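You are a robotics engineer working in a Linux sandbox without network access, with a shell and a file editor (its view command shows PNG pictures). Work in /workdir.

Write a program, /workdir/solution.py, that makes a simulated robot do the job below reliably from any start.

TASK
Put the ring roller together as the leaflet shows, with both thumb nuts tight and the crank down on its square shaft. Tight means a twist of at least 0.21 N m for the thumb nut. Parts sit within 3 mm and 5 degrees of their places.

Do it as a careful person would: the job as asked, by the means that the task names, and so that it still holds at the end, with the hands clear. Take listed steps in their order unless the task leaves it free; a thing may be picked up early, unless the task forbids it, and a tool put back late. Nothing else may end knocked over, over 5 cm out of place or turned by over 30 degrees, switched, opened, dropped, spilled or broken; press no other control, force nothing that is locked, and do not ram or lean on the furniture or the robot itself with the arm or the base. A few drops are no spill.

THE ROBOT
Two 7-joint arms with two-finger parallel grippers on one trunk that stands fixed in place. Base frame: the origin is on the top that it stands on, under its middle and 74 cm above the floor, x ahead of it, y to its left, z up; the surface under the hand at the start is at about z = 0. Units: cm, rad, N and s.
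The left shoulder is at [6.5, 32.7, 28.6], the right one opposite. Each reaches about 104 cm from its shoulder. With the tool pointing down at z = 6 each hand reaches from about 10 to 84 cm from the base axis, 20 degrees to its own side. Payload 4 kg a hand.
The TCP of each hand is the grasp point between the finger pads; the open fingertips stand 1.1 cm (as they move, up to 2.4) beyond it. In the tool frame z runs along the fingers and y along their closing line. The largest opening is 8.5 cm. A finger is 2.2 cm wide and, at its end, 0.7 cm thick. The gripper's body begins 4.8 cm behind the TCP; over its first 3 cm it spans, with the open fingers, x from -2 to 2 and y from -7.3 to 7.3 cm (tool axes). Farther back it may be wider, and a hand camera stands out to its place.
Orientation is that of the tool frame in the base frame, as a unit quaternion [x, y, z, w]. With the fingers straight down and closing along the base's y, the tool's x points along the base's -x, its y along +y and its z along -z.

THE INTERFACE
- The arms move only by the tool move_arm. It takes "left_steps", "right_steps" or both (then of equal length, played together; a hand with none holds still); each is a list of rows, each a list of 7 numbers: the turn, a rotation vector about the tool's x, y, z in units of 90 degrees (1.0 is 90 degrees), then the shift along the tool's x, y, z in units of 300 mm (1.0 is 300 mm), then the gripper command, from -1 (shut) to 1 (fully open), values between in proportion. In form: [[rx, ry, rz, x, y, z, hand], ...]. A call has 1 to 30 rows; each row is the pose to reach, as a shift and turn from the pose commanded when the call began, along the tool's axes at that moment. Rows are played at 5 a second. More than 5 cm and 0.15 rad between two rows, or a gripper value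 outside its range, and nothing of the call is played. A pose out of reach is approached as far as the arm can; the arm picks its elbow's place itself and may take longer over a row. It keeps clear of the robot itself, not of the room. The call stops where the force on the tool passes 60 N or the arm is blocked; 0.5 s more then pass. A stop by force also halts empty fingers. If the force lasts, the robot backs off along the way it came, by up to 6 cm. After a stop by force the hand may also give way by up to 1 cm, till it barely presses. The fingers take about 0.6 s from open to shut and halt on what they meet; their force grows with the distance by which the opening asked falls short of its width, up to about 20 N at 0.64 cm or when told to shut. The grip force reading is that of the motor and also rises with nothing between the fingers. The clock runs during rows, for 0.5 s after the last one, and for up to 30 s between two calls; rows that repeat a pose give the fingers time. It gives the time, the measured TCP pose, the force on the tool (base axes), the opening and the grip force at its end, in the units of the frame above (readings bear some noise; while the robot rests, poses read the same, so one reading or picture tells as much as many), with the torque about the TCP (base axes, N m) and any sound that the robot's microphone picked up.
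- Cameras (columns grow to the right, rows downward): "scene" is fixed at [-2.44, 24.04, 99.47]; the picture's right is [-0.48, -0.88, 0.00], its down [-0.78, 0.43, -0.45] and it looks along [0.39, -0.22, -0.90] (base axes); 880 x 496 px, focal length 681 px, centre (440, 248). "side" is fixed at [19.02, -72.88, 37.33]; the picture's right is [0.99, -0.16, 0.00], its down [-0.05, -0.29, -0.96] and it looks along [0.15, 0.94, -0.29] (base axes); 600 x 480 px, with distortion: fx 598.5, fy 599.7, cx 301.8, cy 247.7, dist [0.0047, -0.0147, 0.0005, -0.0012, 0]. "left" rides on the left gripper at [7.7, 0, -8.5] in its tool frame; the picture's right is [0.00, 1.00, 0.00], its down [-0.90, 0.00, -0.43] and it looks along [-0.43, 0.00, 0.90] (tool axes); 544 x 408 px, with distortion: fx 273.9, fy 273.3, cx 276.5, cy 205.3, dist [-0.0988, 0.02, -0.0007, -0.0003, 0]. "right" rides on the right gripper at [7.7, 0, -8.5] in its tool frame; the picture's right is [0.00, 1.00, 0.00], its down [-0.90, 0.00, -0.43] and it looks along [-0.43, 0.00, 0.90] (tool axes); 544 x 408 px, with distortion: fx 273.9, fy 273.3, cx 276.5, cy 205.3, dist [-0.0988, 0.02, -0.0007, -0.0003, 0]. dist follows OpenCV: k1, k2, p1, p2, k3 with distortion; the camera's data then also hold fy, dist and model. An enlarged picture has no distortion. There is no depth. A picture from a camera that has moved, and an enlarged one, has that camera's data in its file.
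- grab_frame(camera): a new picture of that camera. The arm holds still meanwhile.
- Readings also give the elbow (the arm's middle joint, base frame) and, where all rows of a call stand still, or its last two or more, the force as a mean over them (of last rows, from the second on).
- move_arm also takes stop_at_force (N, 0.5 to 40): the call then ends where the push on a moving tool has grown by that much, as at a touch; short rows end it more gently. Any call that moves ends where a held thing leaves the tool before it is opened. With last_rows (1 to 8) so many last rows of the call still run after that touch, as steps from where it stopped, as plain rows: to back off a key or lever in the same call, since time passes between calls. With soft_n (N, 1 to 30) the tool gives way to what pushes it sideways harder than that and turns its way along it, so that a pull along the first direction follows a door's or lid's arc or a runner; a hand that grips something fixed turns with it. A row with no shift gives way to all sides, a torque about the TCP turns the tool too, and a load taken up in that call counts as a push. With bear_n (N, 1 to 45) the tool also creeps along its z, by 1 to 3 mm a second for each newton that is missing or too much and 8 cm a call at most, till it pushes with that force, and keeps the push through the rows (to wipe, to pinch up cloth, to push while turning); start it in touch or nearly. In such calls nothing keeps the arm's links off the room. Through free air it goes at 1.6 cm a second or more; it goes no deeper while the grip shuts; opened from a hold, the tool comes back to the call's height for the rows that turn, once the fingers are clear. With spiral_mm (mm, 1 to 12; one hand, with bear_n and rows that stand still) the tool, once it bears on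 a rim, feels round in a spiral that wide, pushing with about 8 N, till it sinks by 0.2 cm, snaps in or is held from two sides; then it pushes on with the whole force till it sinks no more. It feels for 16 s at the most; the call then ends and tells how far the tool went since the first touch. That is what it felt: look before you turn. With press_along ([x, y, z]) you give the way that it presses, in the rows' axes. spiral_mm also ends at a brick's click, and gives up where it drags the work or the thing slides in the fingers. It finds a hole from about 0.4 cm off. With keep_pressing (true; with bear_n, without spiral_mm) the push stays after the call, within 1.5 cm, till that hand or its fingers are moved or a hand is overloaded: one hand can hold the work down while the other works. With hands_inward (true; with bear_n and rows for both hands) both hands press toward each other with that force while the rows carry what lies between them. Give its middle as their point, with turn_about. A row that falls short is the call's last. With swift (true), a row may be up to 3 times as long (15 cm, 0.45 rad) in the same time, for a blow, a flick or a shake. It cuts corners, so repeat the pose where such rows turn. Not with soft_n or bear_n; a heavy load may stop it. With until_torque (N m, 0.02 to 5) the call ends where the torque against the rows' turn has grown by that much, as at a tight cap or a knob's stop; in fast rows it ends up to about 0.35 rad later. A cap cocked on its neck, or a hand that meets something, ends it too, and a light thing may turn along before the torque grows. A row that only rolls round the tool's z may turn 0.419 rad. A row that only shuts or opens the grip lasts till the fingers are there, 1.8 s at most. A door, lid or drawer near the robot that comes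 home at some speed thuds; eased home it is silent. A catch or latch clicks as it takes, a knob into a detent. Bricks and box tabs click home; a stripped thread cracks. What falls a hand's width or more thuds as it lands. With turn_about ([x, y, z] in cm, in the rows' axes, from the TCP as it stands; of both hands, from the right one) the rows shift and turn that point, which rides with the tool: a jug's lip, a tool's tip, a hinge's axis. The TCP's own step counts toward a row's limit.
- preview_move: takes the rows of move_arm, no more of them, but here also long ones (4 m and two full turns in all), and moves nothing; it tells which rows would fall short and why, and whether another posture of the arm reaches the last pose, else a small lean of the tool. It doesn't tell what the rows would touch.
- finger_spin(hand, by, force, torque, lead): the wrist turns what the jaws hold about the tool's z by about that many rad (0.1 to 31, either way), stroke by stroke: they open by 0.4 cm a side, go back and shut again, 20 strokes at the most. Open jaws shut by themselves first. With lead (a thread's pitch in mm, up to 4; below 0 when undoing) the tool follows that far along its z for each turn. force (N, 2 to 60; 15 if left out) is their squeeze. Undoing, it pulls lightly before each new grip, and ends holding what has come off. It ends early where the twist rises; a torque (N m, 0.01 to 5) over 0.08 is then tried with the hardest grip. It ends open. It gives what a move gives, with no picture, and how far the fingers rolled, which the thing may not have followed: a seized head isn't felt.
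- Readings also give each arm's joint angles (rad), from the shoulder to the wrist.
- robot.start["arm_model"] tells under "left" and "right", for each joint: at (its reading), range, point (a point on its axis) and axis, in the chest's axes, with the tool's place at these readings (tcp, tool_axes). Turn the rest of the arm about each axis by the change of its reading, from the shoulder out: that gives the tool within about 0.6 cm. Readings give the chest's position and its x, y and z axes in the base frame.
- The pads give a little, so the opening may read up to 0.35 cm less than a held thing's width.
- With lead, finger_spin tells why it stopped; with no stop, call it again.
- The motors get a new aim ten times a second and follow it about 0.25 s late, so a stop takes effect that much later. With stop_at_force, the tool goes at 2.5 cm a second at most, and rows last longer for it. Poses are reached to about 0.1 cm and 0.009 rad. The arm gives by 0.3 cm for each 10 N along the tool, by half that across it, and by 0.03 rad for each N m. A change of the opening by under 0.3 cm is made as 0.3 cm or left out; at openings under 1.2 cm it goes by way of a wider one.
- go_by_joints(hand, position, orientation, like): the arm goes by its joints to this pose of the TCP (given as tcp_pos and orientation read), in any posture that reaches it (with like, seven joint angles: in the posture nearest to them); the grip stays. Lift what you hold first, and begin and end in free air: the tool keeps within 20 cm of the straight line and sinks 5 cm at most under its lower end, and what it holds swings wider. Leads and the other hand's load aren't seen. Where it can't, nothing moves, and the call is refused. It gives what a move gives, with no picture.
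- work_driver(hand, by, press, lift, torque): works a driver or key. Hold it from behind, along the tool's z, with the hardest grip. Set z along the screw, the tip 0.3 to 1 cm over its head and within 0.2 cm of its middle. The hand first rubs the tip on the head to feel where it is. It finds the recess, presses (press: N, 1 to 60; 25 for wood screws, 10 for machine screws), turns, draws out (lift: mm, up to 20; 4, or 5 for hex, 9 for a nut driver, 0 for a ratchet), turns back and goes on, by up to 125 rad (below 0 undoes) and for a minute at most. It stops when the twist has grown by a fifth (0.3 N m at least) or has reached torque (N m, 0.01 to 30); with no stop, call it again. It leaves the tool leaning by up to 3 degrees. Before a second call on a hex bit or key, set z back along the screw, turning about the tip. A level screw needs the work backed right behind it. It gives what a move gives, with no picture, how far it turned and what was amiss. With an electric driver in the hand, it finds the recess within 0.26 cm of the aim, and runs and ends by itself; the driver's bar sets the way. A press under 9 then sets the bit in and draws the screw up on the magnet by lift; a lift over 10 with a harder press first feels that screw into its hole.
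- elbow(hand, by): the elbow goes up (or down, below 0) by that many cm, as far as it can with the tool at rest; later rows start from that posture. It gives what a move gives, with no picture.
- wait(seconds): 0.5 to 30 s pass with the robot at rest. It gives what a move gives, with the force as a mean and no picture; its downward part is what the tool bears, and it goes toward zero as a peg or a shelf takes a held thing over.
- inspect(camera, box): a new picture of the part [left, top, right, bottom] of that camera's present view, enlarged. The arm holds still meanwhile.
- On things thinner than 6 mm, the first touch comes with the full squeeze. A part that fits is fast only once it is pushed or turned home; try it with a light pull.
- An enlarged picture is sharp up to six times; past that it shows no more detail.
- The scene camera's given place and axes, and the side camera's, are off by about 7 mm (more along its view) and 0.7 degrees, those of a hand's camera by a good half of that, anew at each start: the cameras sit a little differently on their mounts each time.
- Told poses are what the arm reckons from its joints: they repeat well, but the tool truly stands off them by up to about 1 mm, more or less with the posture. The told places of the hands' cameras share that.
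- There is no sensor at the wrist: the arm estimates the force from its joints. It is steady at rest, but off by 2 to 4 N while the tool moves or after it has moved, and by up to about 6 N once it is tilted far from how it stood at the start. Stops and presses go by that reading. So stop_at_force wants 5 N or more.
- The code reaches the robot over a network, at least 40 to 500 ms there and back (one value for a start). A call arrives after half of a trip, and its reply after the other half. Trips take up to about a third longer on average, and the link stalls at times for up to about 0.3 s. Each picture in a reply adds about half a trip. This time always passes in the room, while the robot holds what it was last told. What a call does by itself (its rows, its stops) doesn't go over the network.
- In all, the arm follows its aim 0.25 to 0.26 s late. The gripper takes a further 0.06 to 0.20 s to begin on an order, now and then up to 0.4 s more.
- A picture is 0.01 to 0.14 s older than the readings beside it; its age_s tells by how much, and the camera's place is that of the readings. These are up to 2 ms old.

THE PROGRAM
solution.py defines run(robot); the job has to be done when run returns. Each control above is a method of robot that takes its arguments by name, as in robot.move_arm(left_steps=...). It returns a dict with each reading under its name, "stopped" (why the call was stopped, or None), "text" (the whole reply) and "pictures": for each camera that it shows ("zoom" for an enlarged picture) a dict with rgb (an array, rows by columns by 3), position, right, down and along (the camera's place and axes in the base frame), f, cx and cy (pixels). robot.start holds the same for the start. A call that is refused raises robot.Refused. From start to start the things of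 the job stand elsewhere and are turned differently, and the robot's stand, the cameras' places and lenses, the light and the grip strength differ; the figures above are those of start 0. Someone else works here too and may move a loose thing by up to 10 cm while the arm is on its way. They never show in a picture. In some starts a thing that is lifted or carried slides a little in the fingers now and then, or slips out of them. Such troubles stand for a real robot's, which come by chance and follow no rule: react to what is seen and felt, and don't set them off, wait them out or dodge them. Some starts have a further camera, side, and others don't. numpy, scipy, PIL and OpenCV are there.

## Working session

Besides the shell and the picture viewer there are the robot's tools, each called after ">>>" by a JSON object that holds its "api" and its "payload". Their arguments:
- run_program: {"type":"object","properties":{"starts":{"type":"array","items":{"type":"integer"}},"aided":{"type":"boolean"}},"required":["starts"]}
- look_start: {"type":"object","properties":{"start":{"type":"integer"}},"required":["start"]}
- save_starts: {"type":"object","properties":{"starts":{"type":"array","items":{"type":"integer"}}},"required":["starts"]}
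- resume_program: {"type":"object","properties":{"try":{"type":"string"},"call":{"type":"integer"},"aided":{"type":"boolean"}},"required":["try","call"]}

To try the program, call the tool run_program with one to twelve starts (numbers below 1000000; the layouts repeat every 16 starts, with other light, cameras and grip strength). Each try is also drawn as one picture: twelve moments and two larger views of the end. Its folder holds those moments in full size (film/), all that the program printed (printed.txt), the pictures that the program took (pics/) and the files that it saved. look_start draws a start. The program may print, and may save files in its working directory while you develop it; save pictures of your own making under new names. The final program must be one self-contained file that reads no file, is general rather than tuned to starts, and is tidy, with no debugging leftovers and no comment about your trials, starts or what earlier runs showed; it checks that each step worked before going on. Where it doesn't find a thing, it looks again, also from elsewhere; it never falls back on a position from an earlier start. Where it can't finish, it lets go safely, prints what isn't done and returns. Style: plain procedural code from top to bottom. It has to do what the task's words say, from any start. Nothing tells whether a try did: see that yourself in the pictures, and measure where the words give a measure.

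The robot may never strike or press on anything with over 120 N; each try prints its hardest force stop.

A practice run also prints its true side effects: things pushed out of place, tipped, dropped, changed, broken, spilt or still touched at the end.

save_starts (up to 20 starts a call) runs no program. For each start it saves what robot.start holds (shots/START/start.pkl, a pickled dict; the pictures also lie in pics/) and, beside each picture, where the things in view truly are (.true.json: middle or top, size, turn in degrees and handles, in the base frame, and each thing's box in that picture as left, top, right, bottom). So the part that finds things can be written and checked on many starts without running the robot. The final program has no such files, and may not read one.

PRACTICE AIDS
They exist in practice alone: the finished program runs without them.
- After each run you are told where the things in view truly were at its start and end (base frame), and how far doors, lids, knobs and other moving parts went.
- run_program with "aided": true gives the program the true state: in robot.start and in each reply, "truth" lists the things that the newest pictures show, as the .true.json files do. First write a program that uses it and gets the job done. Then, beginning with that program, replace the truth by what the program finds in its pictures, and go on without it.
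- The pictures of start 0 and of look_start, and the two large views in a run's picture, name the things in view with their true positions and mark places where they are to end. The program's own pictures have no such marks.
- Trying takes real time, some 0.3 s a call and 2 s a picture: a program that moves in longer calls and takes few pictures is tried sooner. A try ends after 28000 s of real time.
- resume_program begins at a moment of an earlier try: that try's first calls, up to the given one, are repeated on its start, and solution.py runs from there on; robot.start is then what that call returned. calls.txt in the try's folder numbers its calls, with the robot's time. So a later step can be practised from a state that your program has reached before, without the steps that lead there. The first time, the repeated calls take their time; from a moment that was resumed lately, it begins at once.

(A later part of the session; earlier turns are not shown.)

```bash
cd /workdir && sed -n '/STEP 8/,$p' runs/011_start8/log.txt | cut -c1-330
```

```text
[ 480.0] === STEP 8 crank after call 256
[ 480.0]   <survey> cpu 0.0 ['crank[38.69 -6.18  2.93] t14 h-133 q0.71 s1.00']
[ 481.6] #257 move_arm right 2  p [33.46, 6.21, 21.31] w 8.48 F [1.8, 0.0, -0.3] Mz -0.07 q [ 0.6  0.5 -0.6  1.5  0.3  1.2 -1.2]  
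[ 481.6] #258 inspect {'camera': 'right', 'box': [224, 128, 323, 202]}
[ 481.6]   <read_square> cpu 0.3 85.32463262839492
[ 481.6]   <best_plan> cpu 0.1 crank right c6.4 open2.6 w1.8 g[1.99 0.   4.54] tilt 16/30 goal[34.57  6.12  6.55] t0 h-94
[ 481.6]   <best_plan> cpu 0.1 crank right c6.4 open2.6 w1.8 g[1.99 0.   4.54] tilt 16/30 goal[34.57  6.12  6.55] t0 h-94
[ 484.1] #259 move_arm right 7  p [41.76, -2.8, 10.92] w 2.68 F [1.5, -0.5, -0.1] Mz -0.23 q [ 0.4  0.9 -0.7  1.4  0.5  1.3 -0.3]  
[ 484.1] #260 inspect {'camera': 'right', 'box': [82, 81, 462, 366]}
[ 484.1]   <settle> cpu 0.1 crank[38.51 -6.2   2.94] t14 h-132 q0.77 s1.00
[ 484.1]   <settle> cpu 0.1 crank_rest[ 40.7  -16.2    1.79] t0 h-90 q0.38 s0.81
[ 484.1]   <settle> cpu 0.1 crank_rest[ 34.54 -15.36   1.8 ] t0 h110 q0.13 s0.32
[ 484.1]   <settle> cpu 0.1 roller_rest[ 38.67 -24.42   1.1 ] t0 h-12 q0.34 s0.40
[ 484.1]   <settle> cpu 0.0 roller_rest[ 38.68 -24.45   1.1 ] t0 h78 q0.35 s0.40
[ 484.1]   <settle> cpu 0.1 crank_rest[ 36.31 -17.56   1.8 ] t0 h-109 q0.18 s0.33
[ 484.1]   <settle> cpu 0.1 drive[ 43.94 -26.1    4.45] t0 h71 q0.13 s0.81
[ 484.1]   <settle> cpu 0.1 roller[ 42.94 -33.65   1.5 ] t0 h3 q0.11 s0.87
[ 484.1]   <settle> cpu 0.1 roller[ 40.51 -34.71   2.5 ] t90 h142 q0.13 s0.91
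[ 484.1]   <settle> cpu 0.1 drive[ 42.99 -33.56   2.49] t90 h-123 q0.12 s0.75
[ 484.1]   <settle> cpu 0.1 drive[ 43.54 -27.67   3.56] t46 h129 q0.14 s0.86
[ 484.1]   <settle> cpu 0.1 drive[ 41.12 -33.06   3.57] t46 h-150 q0.15 s0.79
[ 484.1]   <settle> cpu 0.2 roller[ 3.58 -8.67  1.5 ] t0 h-0 q0.25 s0.97
[ 484.1]   <settle> cpu 0.2 drive[ 6.94 -8.    4.45] t0 h69 q0.24 s0.56
[ 484.1]   <settle> cpu 0.2 drive[ 6.52 -7.98  2.49] t90 h-9 q0.23 s0.90
[ 484.1]   <settle> cpu 0.1 roller[ 9.75 -7.63  2.49] t90 h-68 q0.24 s0.80
[ 484.1]   <settle> cpu 0.2 drive[ 3.91 -8.1   2.49] t90 h154 q0.24 s0.76
[ 484.1]   <settle> cpu 0.1 roller[10.03 -6.73  2.49] t90 h-103 q0.22 s0.84
[ 484.1]   <settle> cpu 0.1 roller[ 3.32 -9.13  1.5 ] t0 h-0 q0.21 s0.92
[ 484.1]   <settle> cpu 0.2 drive[10.72 -7.87  4.45] t0 h-0 q0.23 s0.54
[ 484.1]   <settle> cpu 0.1 roller[ 9.59 -8.06  2.49] t90 h-71 q0.26 s0.76
[ 484.1]   <settle> cpu 0.2 drive[ 6.58 -8.96  2.5 ] t90 h85 q0.21 s0.81
[ 484.1]   <settle> cpu 0.1 roller[ 8.03 -6.87  2.49] t90 h-103 q0.23 s0.93
[ 484.1]   <settle> cpu 0.2 drive[ 5.73 -8.68  2.49] t90 h99 q0.27 s0.77
[ 484.1]   <settle> cpu 0.2 drive[ 6.51 -7.58  4.45] t0 h46 q0.22 s0.59
[ 484.1]   <settle> cpu 0.1 roller[ 3.55 -8.68  1.5 ] t0 h-0 q0.25 s0.97
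[ 484.1]   <settle> cpu 0.2 drive[ 2.79 -7.65  2.49] t90 h-111 q0.25 s0.76
[ 484.1]   <settle> cpu 0.2 drive[-0.06 -8.3   2.5 ] t90 h-60 q0.23 s0.52
[ 484.1]   <settle> cpu 0.2 drive[ 7.45 -6.73  3.56] t46 h80 q0.28 s0.62
[ 484.1]   <settle> cpu 0.2 drive[ 7.56 -6.72  3.57] t46 h146 q0.27 s0.69
[ 484.1]   <settle> cpu 0.1 roller[ 24.02 -26.17   1.5 ] t0 h1 q0.15 s0.86
[ 484.1]   <settle> cpu 0.1 drive[ 26.64 -22.4    4.45] t0 h17 q0.16 s0.72
[ 484.1]   <settle> cpu 0.1 drive[ 23.67 -27.03   2.5 ] t90 h3 q0.21 s0.56
[ 484.1]   <settle> cpu 0.1 drive[ 26.17 -23.63   2.49] t90 h64 q0.18 s0.92
[ 484.1]   <settle> cpu 0.1 roller[ 24.28 -26.6    2.49] t90 h121 q0.14 s0.58
[ 484.1]   <settle> cpu 0.2 drive[ 24.85 -24.72   2.49] t90 h-110 q0.22 s0.75
[ 484.1]   <settle> cpu 0.1 roller[ 23.08 -27.39   1.5 ] t0 h-4 q0.14 s0.73
[ 484.1]   <settle> cpu 0.1 drive[ 24.79 -23.81   4.45] t0 h44 q0.13 s0.65
[ 484.1]   <settle> cpu 0.1 drive[ 24.89 -23.75   2.49] t90 h139 q0.15 s0.86
[ 484.1]   <settle> cpu 0.1 drive[ 24.82 -25.05   2.49] t90 h-137 q0.20 s0.67
[ 484.1]   <settle> cpu 0.1 drive[ 23.56 -24.86   3.57] t46 h-123 q0.16 s0.62
[ 484.1]   <settle> cpu 0.1 drive[ 23.6  -25.08   3.57] t46 h177 q0.18 s0.54
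[ 484.1]   <search> cpu 5.2 []
[ 484.1]   <best_plan> cpu 0.1 crank right c5.7 open2.6 w1.8 g[7.   0.   4.81] tilt 14/0 goal[34.57  6.12  6.55] t0 h-94
[ 491.5] #261 move_arm right 5  p [35.81, -9.19, 10.06] w 2.68 F [-1.7, -0.4, 1.4] Mz 0.01 q [ 0.   0.5 -0.8  2.2  0.9  0.4 -0.7]  
[ 491.5] #262 inspect {'camera': 'right', 'box': [52, 7, 492, 338]}
[ 491.5]   <settle> cpu 0.1 crank[38.54 -6.24  2.94] t14 h-132 q0.78 s1.00
[ 491.5]   <settle> cpu 0.1 crank_rest[ 40.39 -16.94   1.79] t0 h-90 q0.44 s0.82
[ 491.5]   <settle> cpu 0.1 roller_rest[ 39.18 -12.36   1.1 ] t0 h0 q0.38 s0.77
[ 491.5]   <settle> cpu 0.1 roller_rest[ 39.18 -13.34   1.1 ] t0 h90 q0.33 s0.72
[ 491.5]   <settle> cpu 0.0 roller_rest[ 40.7  -12.76   1.1 ] t0 h36 q0.17 s0.91
[ 491.5]   <settle> cpu 0.1 crank_rest[ 40.39 -16.94   1.79] t0 h-90 q0.44 s0.82
[ 491.5]   <settle> cpu 0.1 roller_rest[ 39.18 -12.36   1.1 ] t0 h0 q0.38 s0.77
[ 491.5]   <settle> cpu 0.1 roller_rest[ 39.18 -13.34   1.1 ] t0 h90 q0.33 s0.72
[ 491.5]   <settle> cpu 0.0 roller_rest[ 40.71 -12.77   1.1 ] t0 h36 q0.18 s0.91
[ 491.5]   <settle> cpu 0.1 roller[51.78 -3.33  1.5 ] t0 h15 q0.28 s0.46
[ 491.5]   <settle> cpu 0.2 drive[51.25 -3.22  4.45] t0 h-5 q0.40 s0.29
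[ 491.5]   <settle> cpu 0.1 roller[52.   -3.02  2.49] t90 h80 q0.34 s0.30
[ 491.5]   <settle> cpu 0.1 drive[51.37 -4.09  2.49] t90 h-8 q0.53 s0.40
[ 491.5]   <settle> cpu 0.2 drive[50.57 -4.79  3.56] t46 h-124 q0.36 s0.65
[ 491.5]   <settle> cpu 0.1 roller[51.54 -1.87  2.49] t90 h-10 q0.45 s0.23
[ 491.5]   <settle> cpu 0.1 roller[19.64 -8.44  1.5 ] t0 h-3 q0.36 s0.30
[ 491.5]   <settle> cpu 0.1 drive[22.45 -8.35  5.05] t10 h4 q0.63 s0.19
[ 491.5]   <settle> cpu 0.1 roller[21.28 -7.86  2.76] t101 h-84 q0.52 s0.23
[ 491.5]   <settle> cpu 0.1 drive[20.8  -8.38  2.49] t90 h20 q0.42 s0.22
[ 491.5]   <settle> cpu 0.1 drive[21.26 -8.6   2.49] t90 h-95 q0.61 s0.14
[ 491.5]   <settle> cpu 0.1 roller[20.47 -8.5   2.49] t90 h-64 q0.40 s0.24
[ 491.5]   <settle> cpu 0.1 drive[ 45.48 -21.56   4.45] t0 h23 q0.17 s0.39
[ 491.5]   <settle> cpu 0.1 roller[ 45.   -22.13   1.5 ] t0 h4 q0.14 s0.84
[ 491.5]   <settle> cpu 0.1 drive[ 34.37 -15.25   4.45] t0 h49 q0.20 s0.29
[ 491.5]   <settle> cpu 0.0 roller[ 31.75 -20.29   1.5 ] t0 h0 q0.17 s0.11
[ 491.5]   <settle> cpu 0.1 drive[ 32.24 -18.44   2.49] t90 h74 q0.30 s0.15
[ 491.5]   <settle> cpu 0.1 drive[ 31.28 -19.55   2.49] t90 h-89 q0.30 s0.04
[ 491.5]   <settle> cpu 0.1 drive[ 33.26 -18.63   3.57] t46 h-129 q0.19 s0.05
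[ 491.5]   <settle> cpu 0.1 drive[ 33.25 -17.89   3.57] t46 h-78 q0.18 s0.16
[ 491.5]   <search> cpu 3.0 []
[ 491.5]   <best_plan> cpu 0.0 crank right c4.3 open2.6 w1.8 g[6.69 0.   3.97] tilt 1/15 goal[34.57  6.12  6.55] t0 h-94
[ 499.1] #263 move_arm right 4 {'stop_at_force': 12} p [37.37, -7.51, 2.57] w 2.68 F [-0.9, -0.8, 0.9] Mz 0.01 q [ 0.2  0.8 -0.7  2.   0.8  0.7 -0.6]  
[ 500.0] #264 move_arm right 1  p [37.35, -7.53, 2.57] w 1.79 F [-1.1, -1.9, 2.5] Mz 0.01 q [ 0.2  0.8 -0.7  2.   0.8  0.7 -0.6]  
[ 500.0]   <close_on> cpu 0.0 True
[ 500.0]   <pick> cpu 8.9 True
[ 502.0] #265 move_arm right 7  p [34.07, -0.4, 15.42] w 1.79 F [1.6, 0.0, -1.0] Mz 0.09 q [ 0.4  0.8 -0.9  1.5  0.7  1.4 -0. ]  
[ 502.0] #266 inspect {'camera': 'right', 'box': [0, 0, 544, 408]}
[ 502.0]   <measure_held> True change in tool frame [-0.48 -0.38  0.2   0.04 -0.13 -0.06] [0.83 0.85 0.85]
[ 502.0] #267 inspect {'camera': 'right', 'box': [0, 0, 544, 408]}
[ 502.0]   <plate_shift> cpu 0.1 [-0.01  0.02  0.01 -0.14 -0.06  0.1 ]
[ 503.7] #268 move_arm right 1 {'stop_at_force': 10} p [34.1, -0.7, 13.84] w 1.79 F [-0.3, -1.8, -3.3] Mz 0.11 q [ 0.4  0.8 -0.9  1.6  0.7  1.4 -0. ]  
[ 505.6] #269 move_arm right 1 {'stop_at_force': 10} p [34.01, -0.68, 10.57] w 1.79 F [2.3, -0.4, -0.9] Mz 0.04 q [ 0.4  0.9 -0.9  1.6  0.7  1.3 -0. ]  
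[ 506.4] #270 move_arm right 1  p [34.01, -0.67, 10.57] w 1.79 F [2.3, -0.5, -0.5] Mz 0.03 q [ 0.4  0.9 -0.9  1.6  0.7  1.3 -0. ]  
[ 506.4] #271 inspect {'camera': 'right', 'box': [0, 0, 544, 408]}
[ 506.4]   <measure_held> True change in tool frame [-0.09  0.02 -0.05  0.01 -0.   -0.05] [0.81 0.81 0.81]
[ 506.4]   <offset> cpu 0.0 (array([0.05, 0.1 , 0.47]), array([-0.04, -0.03]), 'h -0.0')
[ 506.4]   <lower_onto_seat> cpu 0.5 True
[ 507.8] #272 move_arm right 1  p [34.01, -0.64, 10.5] w 2.83 F [0.8, -1.0, 0.1] Mz 0.09 q [ 0.4  0.9 -0.9  1.6  0.7  1.3 -0.1]  
[ 509.1] #273 move_arm right 3  p [34.2, 1.09, 17.27] w 2.83 F [1.7, -2.8, -1.3] Mz -0.14 q [ 0.4  0.8 -0.9  1.5  0.7  1.4  0. ]  
[ 509.1] #274 inspect {'camera': 'right', 'box': [0, 0, 544, 408]}
[ 509.1]   <plate_shift> cpu 0.1 [-0.03 -0.02 -0.13 -0.05 -0.28 -0.24]
[ 509.1] #275 inspect {'camera': 'right', 'box': [86, 47, 457, 325]}
[ 509.1]   <offset> cpu 0.0 (array([0.21, 0.53, 4.33]), array([-0.18, -0.11]), 'h 0.1')
[ 509.1]   <settle> cpu 0.1 roller_rest[ 27.49 -29.09   1.1 ] t0 h91 q0.59 s0.57
[ 509.1]   <settle> cpu 0.2 crank[34.01  0.89 10.68] t1 h-94 q0.61 s1.00
[ 509.1]   <settle> cpu 0.1 crank_rest[ 40.43 -18.59   1.8 ] t0 h-90 q0.44 s0.51
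[ 509.1]   <settle> cpu 0.1 roller_rest[ 39.06 -12.4    1.1 ] t0 h0 q0.31 s0.91
[ 509.1]   <settle> cpu 0.1 roller_rest[ 39.07 -13.81   1.1 ] t0 h90 q0.22 s0.84
[ 509.1]   <settle> cpu 0.1 roller_rest[ 40.67 -12.18   1.1 ] t0 h40 q0.18 s0.89
[ 509.1]   <settle> cpu 0.1 roller[ 33.93 -29.05   1.5 ] t0 h-2 q0.15 s0.82
[ 509.1]   <settle> cpu 0.2 drive[ 33.96 -28.98   4.45] t0 h20 q0.28 s0.65
[ 509.1]   <settle> cpu 0.1 roller[ 34.87 -27.81   2.49] t90 h-177 q0.18 s0.92
[ 509.1]   <settle> cpu 0.1 drive[ 33.98 -27.89   3.57] t46 h118 q0.17 s0.86
[ 509.1]   <settle> cpu 0.1 drive[ 33.01 -30.93   2.49] t90 h-56 q0.19 s0.82
[ 509.1]   <settle> cpu 0.1 roller[ 34.14 -28.61   2.49] t90 h136 q0.13 s0.86
[ 509.1]   <settle> cpu 0.1 roller[ 33.93 -28.98   1.5 ] t0 h-2 q0.15 s0.81
[ 509.1]   <settle> cpu 0.2 drive[ 33.95 -28.98   4.45] t0 h50 q0.28 s0.65
[ 509.1]   <settle> cpu 0.1 roller[ 33.84 -28.62   2.49] t90 h148 q0.14 s0.89
[ 509.1]   <settle> cpu 0.1 roller[ 33.98 -29.88   2.49] t90 h36 q0.15 s0.86
[ 509.1]   <settle> cpu 0.1 drive[ 33.95 -28.61   2.5 ] t90 h179 q0.19 s0.86
[ 509.1]   <settle> cpu 0.1 drive[ 33.99 -27.98   3.57] t46 h117 q0.17 s0.85
[ 509.1]   <settle> cpu 0.2 drive[35.09 -8.87  4.45] t0 h-5 q0.29 s0.59
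[ 509.1]   <settle> cpu 0.1 roller[ 35.29 -10.54   1.5 ] t0 h2 q0.14 s0.56
[ 509.1]   <settle> cpu 0.1 roller[ 35.   -11.79   2.49] t90 h177 q0.22 s0.41
[ 509.1]   <settle> cpu 0.2 drive[35.21 -7.42  3.57] t46 h-90 q0.21 s0.60
[ 509.1]   <settle> cpu 0.1 roller[ 34.37 -12.62   2.5 ] t90 h163 q0.13 s0.38
[ 509.1]   <settle> cpu 0.1 drive[ 35.11 -11.61   2.5 ] t90 h104 q0.18 s0.60
[ 509.1]   <settle> cpu 0.0 roller[  0.32 -29.95   1.5 ] t0 h-1 q0.14 s0.65
[ 509.1]   <settle> cpu 0.1 drive[  1.65 -26.     4.45] t0 h22 q0.31 s0.41
[ 509.1]   <settle> cpu 0.1 drive[  0.85 -28.46   3.57] t46 h-154 q0.27 s0.35
[ 509.1]   <settle> cpu 0.0 roller[  1.68 -31.38   2.5 ] t90 h117 q0.18 s0.31
[ 509.1]   <settle> cpu 0.1 drive[  1.44 -30.17   3.56] t46 h-91 q0.20 s0.37
[ 509.1]   <settle> cpu 0.0 roller[  0.44 -28.55   2.49] t90 h70 q0.15 s0.47
[ 509.1]   <settle> cpu 0.1 drive[28.29 -6.48  4.45] t0 h21 q0.14 s0.83
[ 509.1]   <settle> cpu 0.1 roller[ 25.53 -14.48   1.5 ] t0 h-1 q0.13 s0.53
[ 509.1]   <settle> cpu 0.1 roller[ 26.97 -10.32   2.49] t90 h173 q0.13 s0.79
[ 509.1]   <settle> cpu 0.1 roller[27.29 -8.81  2.49] t90 h-178 q0.09 s0.88
[ 509.1]   <settle> cpu 0.1 drive[27.81 -8.57  2.49] t90 h-8 q0.11 s0.87
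[ 509.1]   <settle> cpu 0.1 drive[28.23 -7.53  3.57] t46 h-114 q0.15 s0.82
[ 509.1]   <settle> cpu 0.1 roller[ 31.57 -18.07   1.5 ] t0 h-2 q0.11 s0.31
[ 509.1]   <settle> cpu 0.1 drive[ 31.79 -11.24   4.45] t0 h-12 q0.20 s0.34
[ 509.1]   <settle> cpu 0.2 roller[ 29.82 -14.74   2.49] t90 h-13 q0.26 s0.26
[ 509.1]   <settle> cpu 0.1 roller[ 29.96 -14.77   2.49] t90 h-131 q0.16 s0.29
[ 509.1]   <settle> cpu 0.2 roller[ 32.26 -16.13   2.82] t85 h162 q0.58 s0.13
[ 509.1]   <settle> cpu 0.1 roller[ 29.69 -14.86   2.49] t90 h126 q0.14 s0.38
[ 509.1]   <search> cpu 4.3 []
[ 509.1]   <confirm> cpu 4.9 (False, 'crank[34.01  0.89 10.68] t1 h-94 q0.61 s1.00')
[ 509.1]   <survey> cpu 0.0 ['crank[34.01  0.89 10.68] t1 h-94 q0.61 s1.00']
[ 516.0] #276 move_arm right 3  p [34.24, 4.99, 21.3] w 8.48 F [0.7, -1.7, -0.2] Mz -0.06 q [ 0.4  0.7 -1.   1.5  0.6  1.3 -0.1]  
[ 516.0] #277 inspect {'camera': 'right', 'box': [224, 126, 323, 200]}
[ 516.0]   <read_square> cpu 0.2 153.9993386432702
[ 516.0]   <best_plan> cpu 0.0 crank right c0.5 open3.8 w1.8 g[4.   0.   4.01] tilt 1/0 goal[34.57  6.12  6.55] t0 h-116
[ 516.0]   <best_plan> cpu 0.0 crank right c0.5 open3.8 w1.8 g[4.   0.   4.01] tilt 1/0 goal[34.57  6.12  6.55] t0 h-116
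[ 517.8] #278 move_arm right 2  p [33.94, 1.78, 17.84] w 3.72 F [1.3, -1.7, 0.1] Mz -0.12 q [ 0.3  0.7 -1.   1.7  0.7  1.1  0. ]  
[ 517.8] #279 inspect {'camera': 'right', 'box': [60, 62, 485, 380]}
[ 517.8]   <settle> cpu 0.2 crank[34.02  0.86 10.31] t4 h-95 q0.79 s1.00
[ 517.8]   <settle> cpu 0.1 drive[ 34.56 -18.82   4.45] t0 h46 q0.17 s0.77
[ 517.8]   <settle> cpu 0.1 roller[ 34.31 -21.48   1.5 ] t0 h3 q0.16 s0.85
[ 517.8]   <settle> cpu 0.1 roller[ 34.76 -20.3    2.5 ] t90 h124 q0.16 s0.93
[ 517.8]   <settle> cpu 0.2 drive[ 35.39 -22.18   2.5 ] t90 h44 q0.21 s0.83
[ 517.8]   <settle> cpu 0.1 drive[ 33.53 -23.74   2.5 ] t90 h-54 q0.20 s0.79
[ 517.8]   <settle> cpu 0.2 drive[ 34.36 -19.73   3.57] t46 h122 q0.21 s0.88
[ 517.8]   <settle> cpu 0.1 roller[  6.98 -21.33   1.5 ] t0 h-7 q0.28 s0.76
[ 517.8]   <settle> cpu 0.1 drive[ 10.62 -17.65   5.97] t16 h72 q0.43 s0.38
[ 517.8]   <settle> cpu 0.1 roller[  7.86 -20.28   2.49] t90 h125 q0.28 s0.71
[ 517.8]   <settle> cpu 0.1 roller[  8.44 -20.49   2.49] t90 h157 q0.30 s0.62
[ 517.8]   <settle> cpu 0.1 roller[  8.5  -20.58   2.5 ] t90 h27 q0.31 s0.58
[ 517.8]   <settle> cpu 0.1 drive[  6.74 -21.62   2.49] t90 h-52 q0.34 s0.66
[ 517.8]   <settle> cpu 0.1 drive[ 34.56 -18.81   4.45] t0 h47 q0.17 s0.77
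[ 517.8]   <settle> cpu 0.1 roller[ 35.23 -21.69   1.5 ] t0 h1 q0.16 s0.90
[ 517.8]   <settle> cpu 0.1 drive[ 33.99 -21.33   2.5 ] t90 h62 q0.18 s0.88
[ 517.8]   <settle> cpu 0.1 drive[ 34.22 -19.76   3.57] t46 h-153 q0.18 s0.88
[ 517.8]   <settle> cpu 0.2 drive[ 35.39 -22.2    2.5 ] t90 h45 q0.20 s0.83
[ 517.8]   <settle> cpu 0.1 drive[ 34.04 -20.09   3.57] t46 h-155 q0.17 s0.85
[ 517.8]   <settle> cpu 0.1 roller[ 29.47 -17.16   1.5 ] t0 h-2 q0.13 s0.74
[ 517.8]   <settle> cpu 0.1 drive[ 29.64 -16.3    4.45] t0 h-2 q0.16 s0.84
[ 517.8]   <settle> cpu 0.1 roller[ 29.91 -15.82   2.49] t90 h111 q0.10 s0.76
[ 517.8]   <settle> cpu 0.1 roller[ 30.34 -16.54   2.49] t90 h175 q0.13 s0.72
[ 517.8]   <settle> cpu 0.1 drive[ 30.38 -16.1    2.49] t90 h-36 q0.15 s0.47
[ 517.8]   <settle> cpu 0.1 drive[ 30.48 -15.02   3.57] t46 h150 q0.15 s0.75
[ 517.8]   <settle> cpu 0.1 roller[ 36.19 -12.77   1.5 ] t0 h3 q0.13 s0.44
[ 517.8]   <settle> cpu 0.1 drive[35.05 -7.33  4.45] t0 h3 q0.17 s0.44
[ 517.8]   <settle> cpu 0.1 roller[ 35.62 -12.05   2.49] t90 h-117 q0.13 s0.49
[ 517.8]   <settle> cpu 0.2 roller[ 35.69 -12.63   2.5 ] t90 h178 q0.27 s0.68
[ 517.8]   <settle> cpu 0.1 drive[ 34.68 -12.62   2.49] t90 h-61 q0.16 s0.44
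[ 517.8]   <settle> cpu 0.1 roller[ 34.92 -11.24   2.49] t90 h-47 q0.16 s0.52
[ 517.8]   <settle> cpu 0.1 roller[ 36.25 -13.23   1.5 ] t0 h-0 q0.11 s0.44
[ 517.8]   <settle> cpu 0.1 drive[ 37.56 -10.74   4.45] t0 h3 q0.18 s0.47
[ 517.8]   <settle> cpu 0.2 roller[ 35.72 -13.26   2.5 ] t90 h-179 q0.29 s0.71
[ 517.8]   <settle> cpu 0.2 drive[ 37.02 -13.96   2.49] t90 h94 q0.34 s0.37
[ 517.8]   <settle> cpu 0.1 roller[ 35.64 -12.84   2.49] t90 h63 q0.15 s0.49
[ 517.8]   <settle> cpu 0.1 drive[ 34.76 -12.9    2.49] t90 h-27 q0.12 s0.52
[ 517.8]   <search> cpu 4.7 []
[ 517.8]   <best_plan> cpu 0.0 crank right c0.7 open3.8 w1.8 g[4.   0.   4.01] tilt 4/0 goal[34.57  6.12  6.55] t0 h-116
[ 526.4] #280 move_arm right 3 {'stop_at_force': 12} p [34.05, 1.66, 10.41] w 3.72 F [0.3, -1.9, -0.6] Mz 0.01 q [ 0.3  0.8 -0.9  1.8  0.8  0.9 -0.1]  
[ 527.5] #281 move_arm right 1  p [34.14, 1.68, 10.43] w 1.79 F [-0.3, -2.2, -0.2] Mz -0.03 q [ 0.3  0.8 -0.9  1.8  0.8  0.9 -0.1]  
[ 527.5]   <close_on> cpu 0.0 True
[ 527.5]   <pick> cpu 5.0 True
[ 529.1] #282 move_arm right 5  p [32.78, 2.5, 15.47] w 1.79 F [0.3, 0.0, -1.2] Mz 0.02 q [ 0.4  0.7 -0.9  1.7  0.6  1.  -0.3]  
[ 529.1] #283 inspect {'camera': 'right', 'box': [10, 17, 531, 408]}
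[ 529.1]   <measure_held> True change in tool frame [-0.21 -0.38 -0.32 -0.01 -0.15 -0.05] [0.74 0.76 0.76]
[ 529.1] #284 inspect {'camera': 'right', 'box': [0, 0, 544, 408]}
[ 529.1]   <plate_shift> cpu 0.1 [-0.02 -0.02 -0.01 -0.07 -0.05  0.07]
[ 530.8] #285 move_arm right 1 {'stop_at_force': 10} p [32.88, 2.4, 13.84] w 1.79 F [0.7, -1.0, 0.0] Mz -0.02 q [ 0.4  0.7 -0.9  1.7  0.6  1.  -0.4]  
[ 532.1] #286 move_arm right 1 {'stop_at_force': 10} p [32.87, 2.4, 13.07] w 1.76 F [0.2, -1.3, -2.5] Mz -0.03 q [ 0.4  0.7 -0.9  1.8  0.6  1.  -0.4] stopped in row 1 (right hand): the force on the tool changed by as much as was asked; the  
[ 532.9] #287 move_arm right 1  p [32.97, 2.4, 13.12] w 1.76 F [0.0, -2.1, -2.3] Mz 0.0 q [ 0.4  0.7 -0.9  1.8  0.6  1.  -0.4]  
[ 532.9] #288 inspect {'camera': 'right', 'box': [5, 15, 528, 408]}
[ 532.9]   <measure_held> True change in tool frame [-0.03  1.38 -0.11 -0.05 -0.04 -0.05] [0.74 0.77 0.77]
[ 532.9]   <offset> cpu 0.0 (array([0.08, 2.69, 1.55]), array([-0.07,  0.02]), 'h 0.3')
[ 541.0] #289 move_arm right 1 {'bear_n': 15, 'spiral_mm': 3, 'press_along': [-0.00932772949584462, 0.0036038954870308755, 0.9999500014499579]} p [32.69, 1.66, 8.5] w 1.79 F [-0.6, -1.9, -2.6] Mz -0.15 q [ 0.4  0.7 -0.8  2.   0.8  0.6 -0.5] stopped in row 1 (right hand): it sank and bears again, or is held from two sides; the co
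[ 541.8] #290 move_arm right 1  p [32.7, 1.65, 8.52] w 1.79 F [-1.2, -1.4, -2.4] Mz -0.14 q [ 0.4  0.7 -0.8  2.   0.8  0.6 -0.5]  
[ 541.8] #291 inspect {'camera': 'right', 'box': [4, 15, 527, 408]}
[ 541.8]   <measure_held> True change in tool frame [ 0.45 39.47 -0.21 -0.99  0.07 -0.17] [0.19 0.28 0.23 0.23 0.23 0.28 0.36 0.26 0.27 0.79 0.53]
[ 541.8]   <offset> cpu 0.0 (array([ 0.25,  2.38, 49.73]), array([0.23, 0.09]), 'h 1.6')
[ 543.4] #292 move_arm right 2  p [32.7, 1.62, 10.51] w 1.79 F [-0.3, -1.8, -2.5] Mz -0.14 q [ 0.3  0.6 -0.8  2.   0.8  0.7 -0.5]  
[ 545.6] #293 move_arm right 8  p [33.29, 3.12, 14.6] w 1.79 F [2.5, 0.8, -3.3] Mz -0.11 q [ 0.7  1.1 -0.7  0.9  0.5  2.  -0.2]  
[ 545.6] #294 inspect {'camera': 'right', 'box': [22, 38, 514, 408]}
[ 545.6]   <measure_held> True change in tool frame [ 0.23  3.05  0.24 -0.18 -0.02  0.4 ] [0.54 0.76 0.63]
[ 545.6] #295 inspect {'camera': 'right', 'box': [0, 0, 544, 408]}
[ 545.6]   <plate_shift> cpu 0.1 [-0.    0.02 -0.   -0.13 -0.04  0.02]
[ 547.1] #296 move_arm right 1 {'stop_at_force': 10} p [33.28, 3.37, 13.17] w 1.79 F [6.6, -0.1, -3.0] Mz -0.52 q [ 0.8  1.2 -0.7  0.8  0.5  2.  -0.2]  
[ 548.6] #297 move_arm right 1 {'stop_at_force': 10} p [33.28, 3.35, 12.11] w 1.79 F [3.8, -1.4, -0.5] Mz -0.37 q [ 0.8  1.2 -0.7  0.9  0.5  2.  -0.2] stopped in row 1 (right hand): the force on the tool changed by as much as was asked; the  
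[ 549.4] #298 move_arm right 1  p [33.29, 3.36, 12.14] w 1.79 F [4.0, -1.7, -0.1] Mz -0.41 q [ 0.8  1.2 -0.7  0.8  0.5  2.  -0.2]  
[ 549.4] #299 inspect {'camera': 'right', 'box': [31, 53, 504, 408]}
[ 549.4]   <measure_held> True change in tool frame [-0.16  0.41 -0.01 -0.45 -0.02 -0.77] [0.34 0.7  0.33]
[ 549.4]   <offset> cpu 0.0 (array([0.18, 3.15, 0.33]), array([-0.17, -0.05]), 'h 0.3')
[ 552.9] #300 move_arm right 1 {'bear_n': 15, 'spiral_mm': 3, 'press_along': [0.6927567874501901, -0.0012516220101529418, 0.7211702065976074]} p [33.11, 2.92, 11.49] w 1.79 F [4.1, 1.3, -2.6] Mz -0.21 q [ 0.7  1.1 -0.7  1.   0.5  1.9 -0.2] stopped in row 1 (right hand): it sank and bears again, or is held from two sides; the com
[ 553.7] #301 move_arm right 1  p [33.12, 2.91, 11.49] w 1.79 F [4.3, 1.8, -3.3] Mz -0.21 q [ 0.7  1.1 -0.7  1.   0.5  1.9 -0.2]  
[ 553.7] #302 inspect {'camera': 'right', 'box': [21, 38, 513, 408]}
[ 553.7]   <measure_held> True change in tool frame [ 0.04 -0.03 -0.05  0.01  0.03  0.01] [0.7 0.7 0.7]
[ 553.7]   <offset> cpu 0.0 (array([0.12, 2.75, 5.  ]), array([0.12, 0.02]), 'h 0.5')
[ 554.7] #303 move_arm right 1  p [33.16, 2.99, 13.14] w 1.79 F [3.9, 2.0, -3.7] Mz -0.26 q [ 0.7  1.1 -0.7  1.   0.5  1.9 -0.2]  
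[ 555.6] #304 move_arm right 2  p [33.31, 3.18, 13.88] w 1.79 F [5.7, -1.3, -2.2] Mz -0.54 q [ 0.8  1.2 -0.7  0.8  0.5  2.  -0.2]  
[ 555.6] #305 inspect {'camera': 'right', 'box': [21, 38, 514, 408]}
[ 555.6]   <measure_held> True change in tool frame [-0.03  0.01  0.06 -0.   -0.02  0.02] [0.7 0.7 0.7]
[ 555.6] #306 inspect {'camera': 'right', 'box': [0, 0, 544, 408]}
[ 555.6]   <plate_shift> cpu 0.1 [-0.    0.02  0.02 -0.13 -0.03  0.01]
[ 557.2] #307 move_arm right 1 {'stop_at_force': 10} p [33.25, 3.21, 12.3] w 1.79 F [5.1, 0.8, -1.4] Mz -0.26 q [ 0.8  1.2 -0.7  0.8  0.5  2.  -0.2]  
[ 558.5] #308 move_arm right 1 {'stop_at_force': 10} p [33.25, 3.16, 11.76] w 1.79 F [5.1, 0.0, -1.0] Mz -0.3 q [ 0.8  1.2 -0.7  0.8  0.5  2.  -0.2] stopped in row 1 (right hand): the force on the tool changed by as much as was asked; the  
[ 559.3] #309 move_arm right 1  p [33.24, 3.16, 11.76] w 1.79 F [5.5, -0.2, -1.3] Mz -0.33 q [ 0.8  1.2 -0.7  0.8  0.5  2.  -0.2]  
[ 559.3] #310 inspect {'camera': 'right', 'box': [21, 39, 513, 408]}
[ 559.3]   <measure_held> True change in tool frame [ 0.04  0.08  0.03 -0.01 -0.03 -0.  ] [0.7 0.7 0.7]
[ 559.3]   <offset> cpu 0.0 (array([0.07, 2.72, 0.23]), array([ 0.07, -0.  ]), 'h -0.2')
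[ 575.1] #311 move_arm right 1 {'bear_n': 15, 'spiral_mm': 3, 'press_along': [0.7002414101392258, -0.00046201940481499504, 0.71390598405133]} p [33.48, 2.81, 10.81] w 1.79 F [4.6, 1.1, -2.6] Mz -0.38 q [ 0.8  1.2 -0.6  0.9  0.5  1.9 -0.1] stopped in row 1 (right hand): it sank and bears again, or is held from two sides; the com 
[ 575.8] #312 move_arm right 1  p [33.49, 2.81, 10.81] w 1.79 F [4.7, 1.5, -3.6] Mz -0.37 q [ 0.8  1.2 -0.6  0.9  0.5  1.9 -0.1]  
[ 575.8] #313 inspect {'camera': 'right', 'box': [21, 39, 512, 408]}
[ 575.8]   <measure_held> True change in tool frame [-0.08 -0.13  0.   -0.01  0.02 -0.03] [0.68 0.68 0.68 0.37 0.35 0.47 0.34 0.32 0.32 0.27 0.24]
[ 575.8]   <offset> cpu 0.0 (array([0.2 , 1.96, 2.8 ]), array([0.17, 0.1 ]), 'h 4.6')
[ 577.5] #314 move_arm right 2  p [33.47, 2.8, 13.23] w 1.79 F [4.9, 0.1, -5.2] Mz -0.35 q [ 0.8  1.1 -0.6  0.9  0.5  1.9 -0.1]  
[ 577.5]   <lower_onto_seat> cpu 2.7 False
[ 577.5]   <best_plan> cpu 0.0 None
[ 577.5]   <best_plan> cpu 0.0 None
[ 577.5]   <best_plan> cpu 0.0 None
[ 579.5] #315 move_arm right 1  p [33.49, 2.81, 13.3] w 2.76 F [5.3, 0.0, -0.9] Mz -0.39 q [ 0.8  1.1 -0.6  0.9  0.5  1.9 -0.1]  
[ 581.3] #316 move_arm right 3  p [34.69, 5.83, 16.95] w 2.76 F [5.1, 0.0, -3.3] Mz -0.45 q [1.  1.1 0.1 0.7 0.1 2.  0.2]  right hand out of reach, approached as far as the arm can: row 3 (row 3: joint 6 at its end (1 is at the shoulder); short by 2.0 cm and 0.0 rad)
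[ 581.3] #317 inspect {'camera': 'right', 'box': [19, 32, 519, 408]}
[ 581.3]   <settle> cpu 0.1 roller_rest[ 27.57 -28.94   1.1 ] t0 h89 q0.63 s0.79
[ 581.3]   <settle> cpu 0.2 crank[32.11  1.3  12.81] t6 h-118 q0.34 s0.94
[ 581.3]   <settle> cpu 0.2 crank[30.77 -3.52  8.79] t8 h-109 q0.35 s0.97
[ 581.3]   <settle> cpu 0.2 crank[ 30.09 -10.61   4.5 ] t93 h-120 q0.34 s1.00
[ 581.3]   <settle> cpu 0.2 crank[ 27.21 -11.08   3.19] t98 h-89 q0.29 s1.00
[ 581.3]   <settle> cpu 0.3 crank[29.24 -0.52  4.94] t14 h98 q0.29 s0.59
[ 581.3]   <settle> cpu 0.2 crank[34.27  6.37  8.19] t153 h-110 q0.41 s0.76
[ 581.3]   <settle> cpu 0.2 crank[31.5   5.92  7.22] t153 h-160 q0.26 s0.72
[ 581.3]   <settle> cpu 0.2 crank[33.9   2.72  8.2 ] t153 h71 q0.30 s0.81
[ 581.3]   <settle> cpu 0.3 crank[33.17  5.77  8.93] t153 h108 q0.24 s0.89
[ 581.3]   <settle> cpu 0.1 roller_rest[ 42.06 -24.69   1.09] t0 h1 q0.27 s1.00
[ 581.3]   <settle> cpu 0.1 crank_rest[ 40.5  -19.25   1.8 ] t0 h-90 q0.38 s1.00
[ 581.3]   <settle> cpu 0.1 roller_rest[ 42.31 -24.67   1.1 ] t0 h87 q0.31 s1.00
[ 581.3]   <settle> cpu 0.1 roller_rest[ 39.88 -25.7    1.1 ] t0 h6 q0.24 s1.00
[ 581.3]   <settle> cpu 0.1 roller[ 1.49 -2.04  1.5 ] t0 h1 q0.42 s0.20
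[ 581.3]   <settle> cpu 0.2 drive[ 3.02 -4.13  4.46] t0 h22 q0.25 s0.57
[ 581.3]   <settle> cpu 0.2 drive[ 3.8  -2.02  2.49] t90 h-42 q0.27 s0.30
[ 581.3]   <settle> cpu 0.1 roller[ 5.41 -1.76  2.49] t90 h102 q0.34 s0.52
[ 581.3]   <settle> cpu 0.2 drive[ 4.05 -0.56  2.49] t90 h117 q0.55 s0.17
[ 581.3]   <settle> cpu 0.2 drive[ 3.75 -0.82  2.49] t90 h76 q0.58 s0.12
[ 581.3]   <search> cpu 3.5 []
[ 581.3]   <set_down> cpu 4.9 None
[ 590.4] #318 move_arm right 21  p [19.79, -63.96, 32.7] w 2.76 F [0.2, -2.7, -0.5] Mz -0.19 q [-0.2  0.1  1.1  1.7 -0.1  1.4  0.2]  
[ 590.4] #319 inspect {'camera': 'scene', 'box': [0, 0, 880, 496]}
[ 590.4] #320 inspect {'camera': 'scene', 'box': [325, 224, 553, 352]}
[ 590.4]   <settle> cpu 0.2 crank[32.98  0.57  7.08] t13 h-111 q0.47 s0.88
[ 590.4]   <settle> cpu 0.2 crank[33.84  2.19  5.32] t16 h69 q0.37 s0.81
[ 590.4]   <settle> cpu 0.2 crank[32.64  0.5  10.14] t148 h-109 q0.50 s1.00
[ 590.4]   <settle> cpu 0.2 crank[32.83  1.51  9.66] t158 h65 q0.39 s0.87
[ 590.4]   <settle> cpu 0.2 crank[29.21  1.53  7.47] t153 h108 q0.25 s0.84
[ 590.4]   <settle> cpu 0.2 crank[28.95 -1.85  8.92] t151 h-50 q0.22 s1.00
[ 590.4]   <settle> cpu 0.0 crank_rest[ 40.53 -17.46   1.8 ] t0 h-90 q0.76 s0.44
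[ 590.4]   <settle> cpu 0.0 roller_rest[ 40.09 -13.17   1.1 ] t0 h21 q0.18 s1.00
[ 590.4]   <settle> cpu 0.0 roller_rest[ 41.33 -13.56   1.1 ] t0 h90 q0.26 s0.91
[ 590.4]   <settle> cpu 0.0 crank_rest[ 40.53 -17.46   1.8 ] t0 h-90 q0.76 s0.44
[ 590.4]   <search> cpu 1.8 ['crank[32.64  0.5  10.14] t148 h-109 q0.50 s1.00', 'crank_rest[ 40.53 -17.46   1.8 ] t0 h-90 q0.76 s0.44']
[ 594.7] #321 move_arm right 4  p [22.42, -48.92, 32.03] w 8.52 F [1.5, -1.5, 0.6] Mz -0.12 q [ 0.1 -0.3  0.6  2.   0.2  1.4 -0.5]  
[ 594.7] #322 inspect {'camera': 'right', 'box': [0, 0, 544, 408]}
[ 597.9] #323 move_arm right 12  p [22.13, -2.24, 32.0] w 8.52 F [0.7, -0.8, 0.9] Mz -0.06 q [ 0.7  0.1 -0.5  1.7  0.1  1.3 -1.7]  
[ 597.9] #324 inspect {'camera': 'right', 'box': [0, 0, 544, 408]}
[ 602.9] #325 move_arm right 17  p [20.32, -64.07, 32.41] w 8.52 F [0.0, -1.4, 1.2] Mz -0.14 q [-0.6  0.1  0.6  1.7 -0.1  1.3  0.1]  
[ 605.0] #326 move_arm left 4  p [22.15, 49.27, 32.07] w 8.52 F [-0.3, 0.0, 0.0] Mz -0.12 q [-0.7 -0.2  0.   2.   0.   1.3 -0.3]  
[ 605.0] #327 inspect {'camera': 'left', 'box': [0, 0, 544, 408]}
[ 607.2] #328 move_arm left 6  p [44.25, 39.18, 31.98] w 8.52 F [-2.1, 1.0, 0.0] Mz -0.05 q [-0.4  0.2 -0.3  1.6  0.1  1.4 -0.9]  
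[ 607.2] #329 inspect {'camera': 'left', 'box': [0, 0, 544, 408]}
[ 609.6] #330 move_arm left 8  p [19.89, 64.12, 32.68] w 8.52 F [-0.2, 1.4, -0.2] Mz -0.11 q [-1.   0.1  0.2  1.7 -0.   1.4  0. ]  
[ 612.6] #331 move_arm right 8  p [44.28, -39.14, 32.14] w 8.52 F [0.3, -1.8, 0.5] Mz -0.12 q [-0.   0.2  0.2  1.6 -0.   1.4 -0.8]  
[ 612.6] #332 inspect {'camera': 'right', 'box': [0, 0, 544, 408]}
[ 616.0] #333 move_arm right 9  p [14.21, -18.12, 32.01] w 8.52 F [0.9, 0.0, 1.2] Mz -0.11 q [ 0.4 -0.4 -0.4  2.1 -0.1  1.4 -1.3]  
[ 616.0] #334 inspect {'camera': 'right', 'box': [0, 0, 544, 408]}
[ 618.6] #335 move_arm right 8  p [14.41, 14.88, 32.14] w 8.52 F [1.0, 0.1, 1.4] Mz 0.0 q [ 0.9  0.5 -0.8  1.2  0.4  1.5 -2. ]  
[ 618.6] #336 inspect {'camera': 'right', 'box': [0, 0, 544, 408]}
[ 621.2] #337 move_arm right 9  p [49.57, -1.17, 32.3] w 8.52 F [1.1, -0.5, 0.0] Mz -0.09 q [ 0.3  0.7 -0.8  1.   0.4  1.6 -1.2]  
[ 621.2] #338 inspect {'camera': 'right', 'box': [0, 0, 544, 408]}
[ 625.5] #339 move_arm right 16  p [19.91, -63.99, 32.92] w 8.52 F [1.0, 0.7, -1.2] Mz -0.12 q [-1.2  0.1 -0.   1.7 -0.   1.4  0. ]  
[ 627.8] #340 move_arm left 5  p [42.16, 66.32, 32.13] w 8.52 F [0.6, 0.4, -0.2] Mz -0.08 q [-0.7  0.4  0.   1.2 -0.   1.5 -0.3]  
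[ 627.8] #341 inspect {'camera': 'left', 'box': [0, 0, 544, 408]}
[ 630.5] #342 move_arm left 5  p [20.24, 63.88, 32.56] w 8.52 F [-0.1, -0.7, -0.4] Mz 0.02 q [-1.   0.1  0.2  1.7 -0.   1.4  0. ]  
[ 633.0] #343 move_arm right 6  p [42.26, -65.92, 32.17] w 8.52 F [1.1, -1.2, -0.2] Mz -0.12 q [-0.9  0.4 -0.2  1.2  0.1  1.5 -0.4]  
[ 633.0] #344 inspect {'camera': 'right', 'box': [0, 0, 544, 408]}
[ 633.0]   <survey> cpu 4.2 []
[ 635.5] #345 move_arm right 5  p [20.17, -64.13, 32.55] w 8.52 F [-0.8, -0.2, -1.8] Mz 0.0 q [-1.2  0.1 -0.1  1.7  0.   1.3  0. ]  
```

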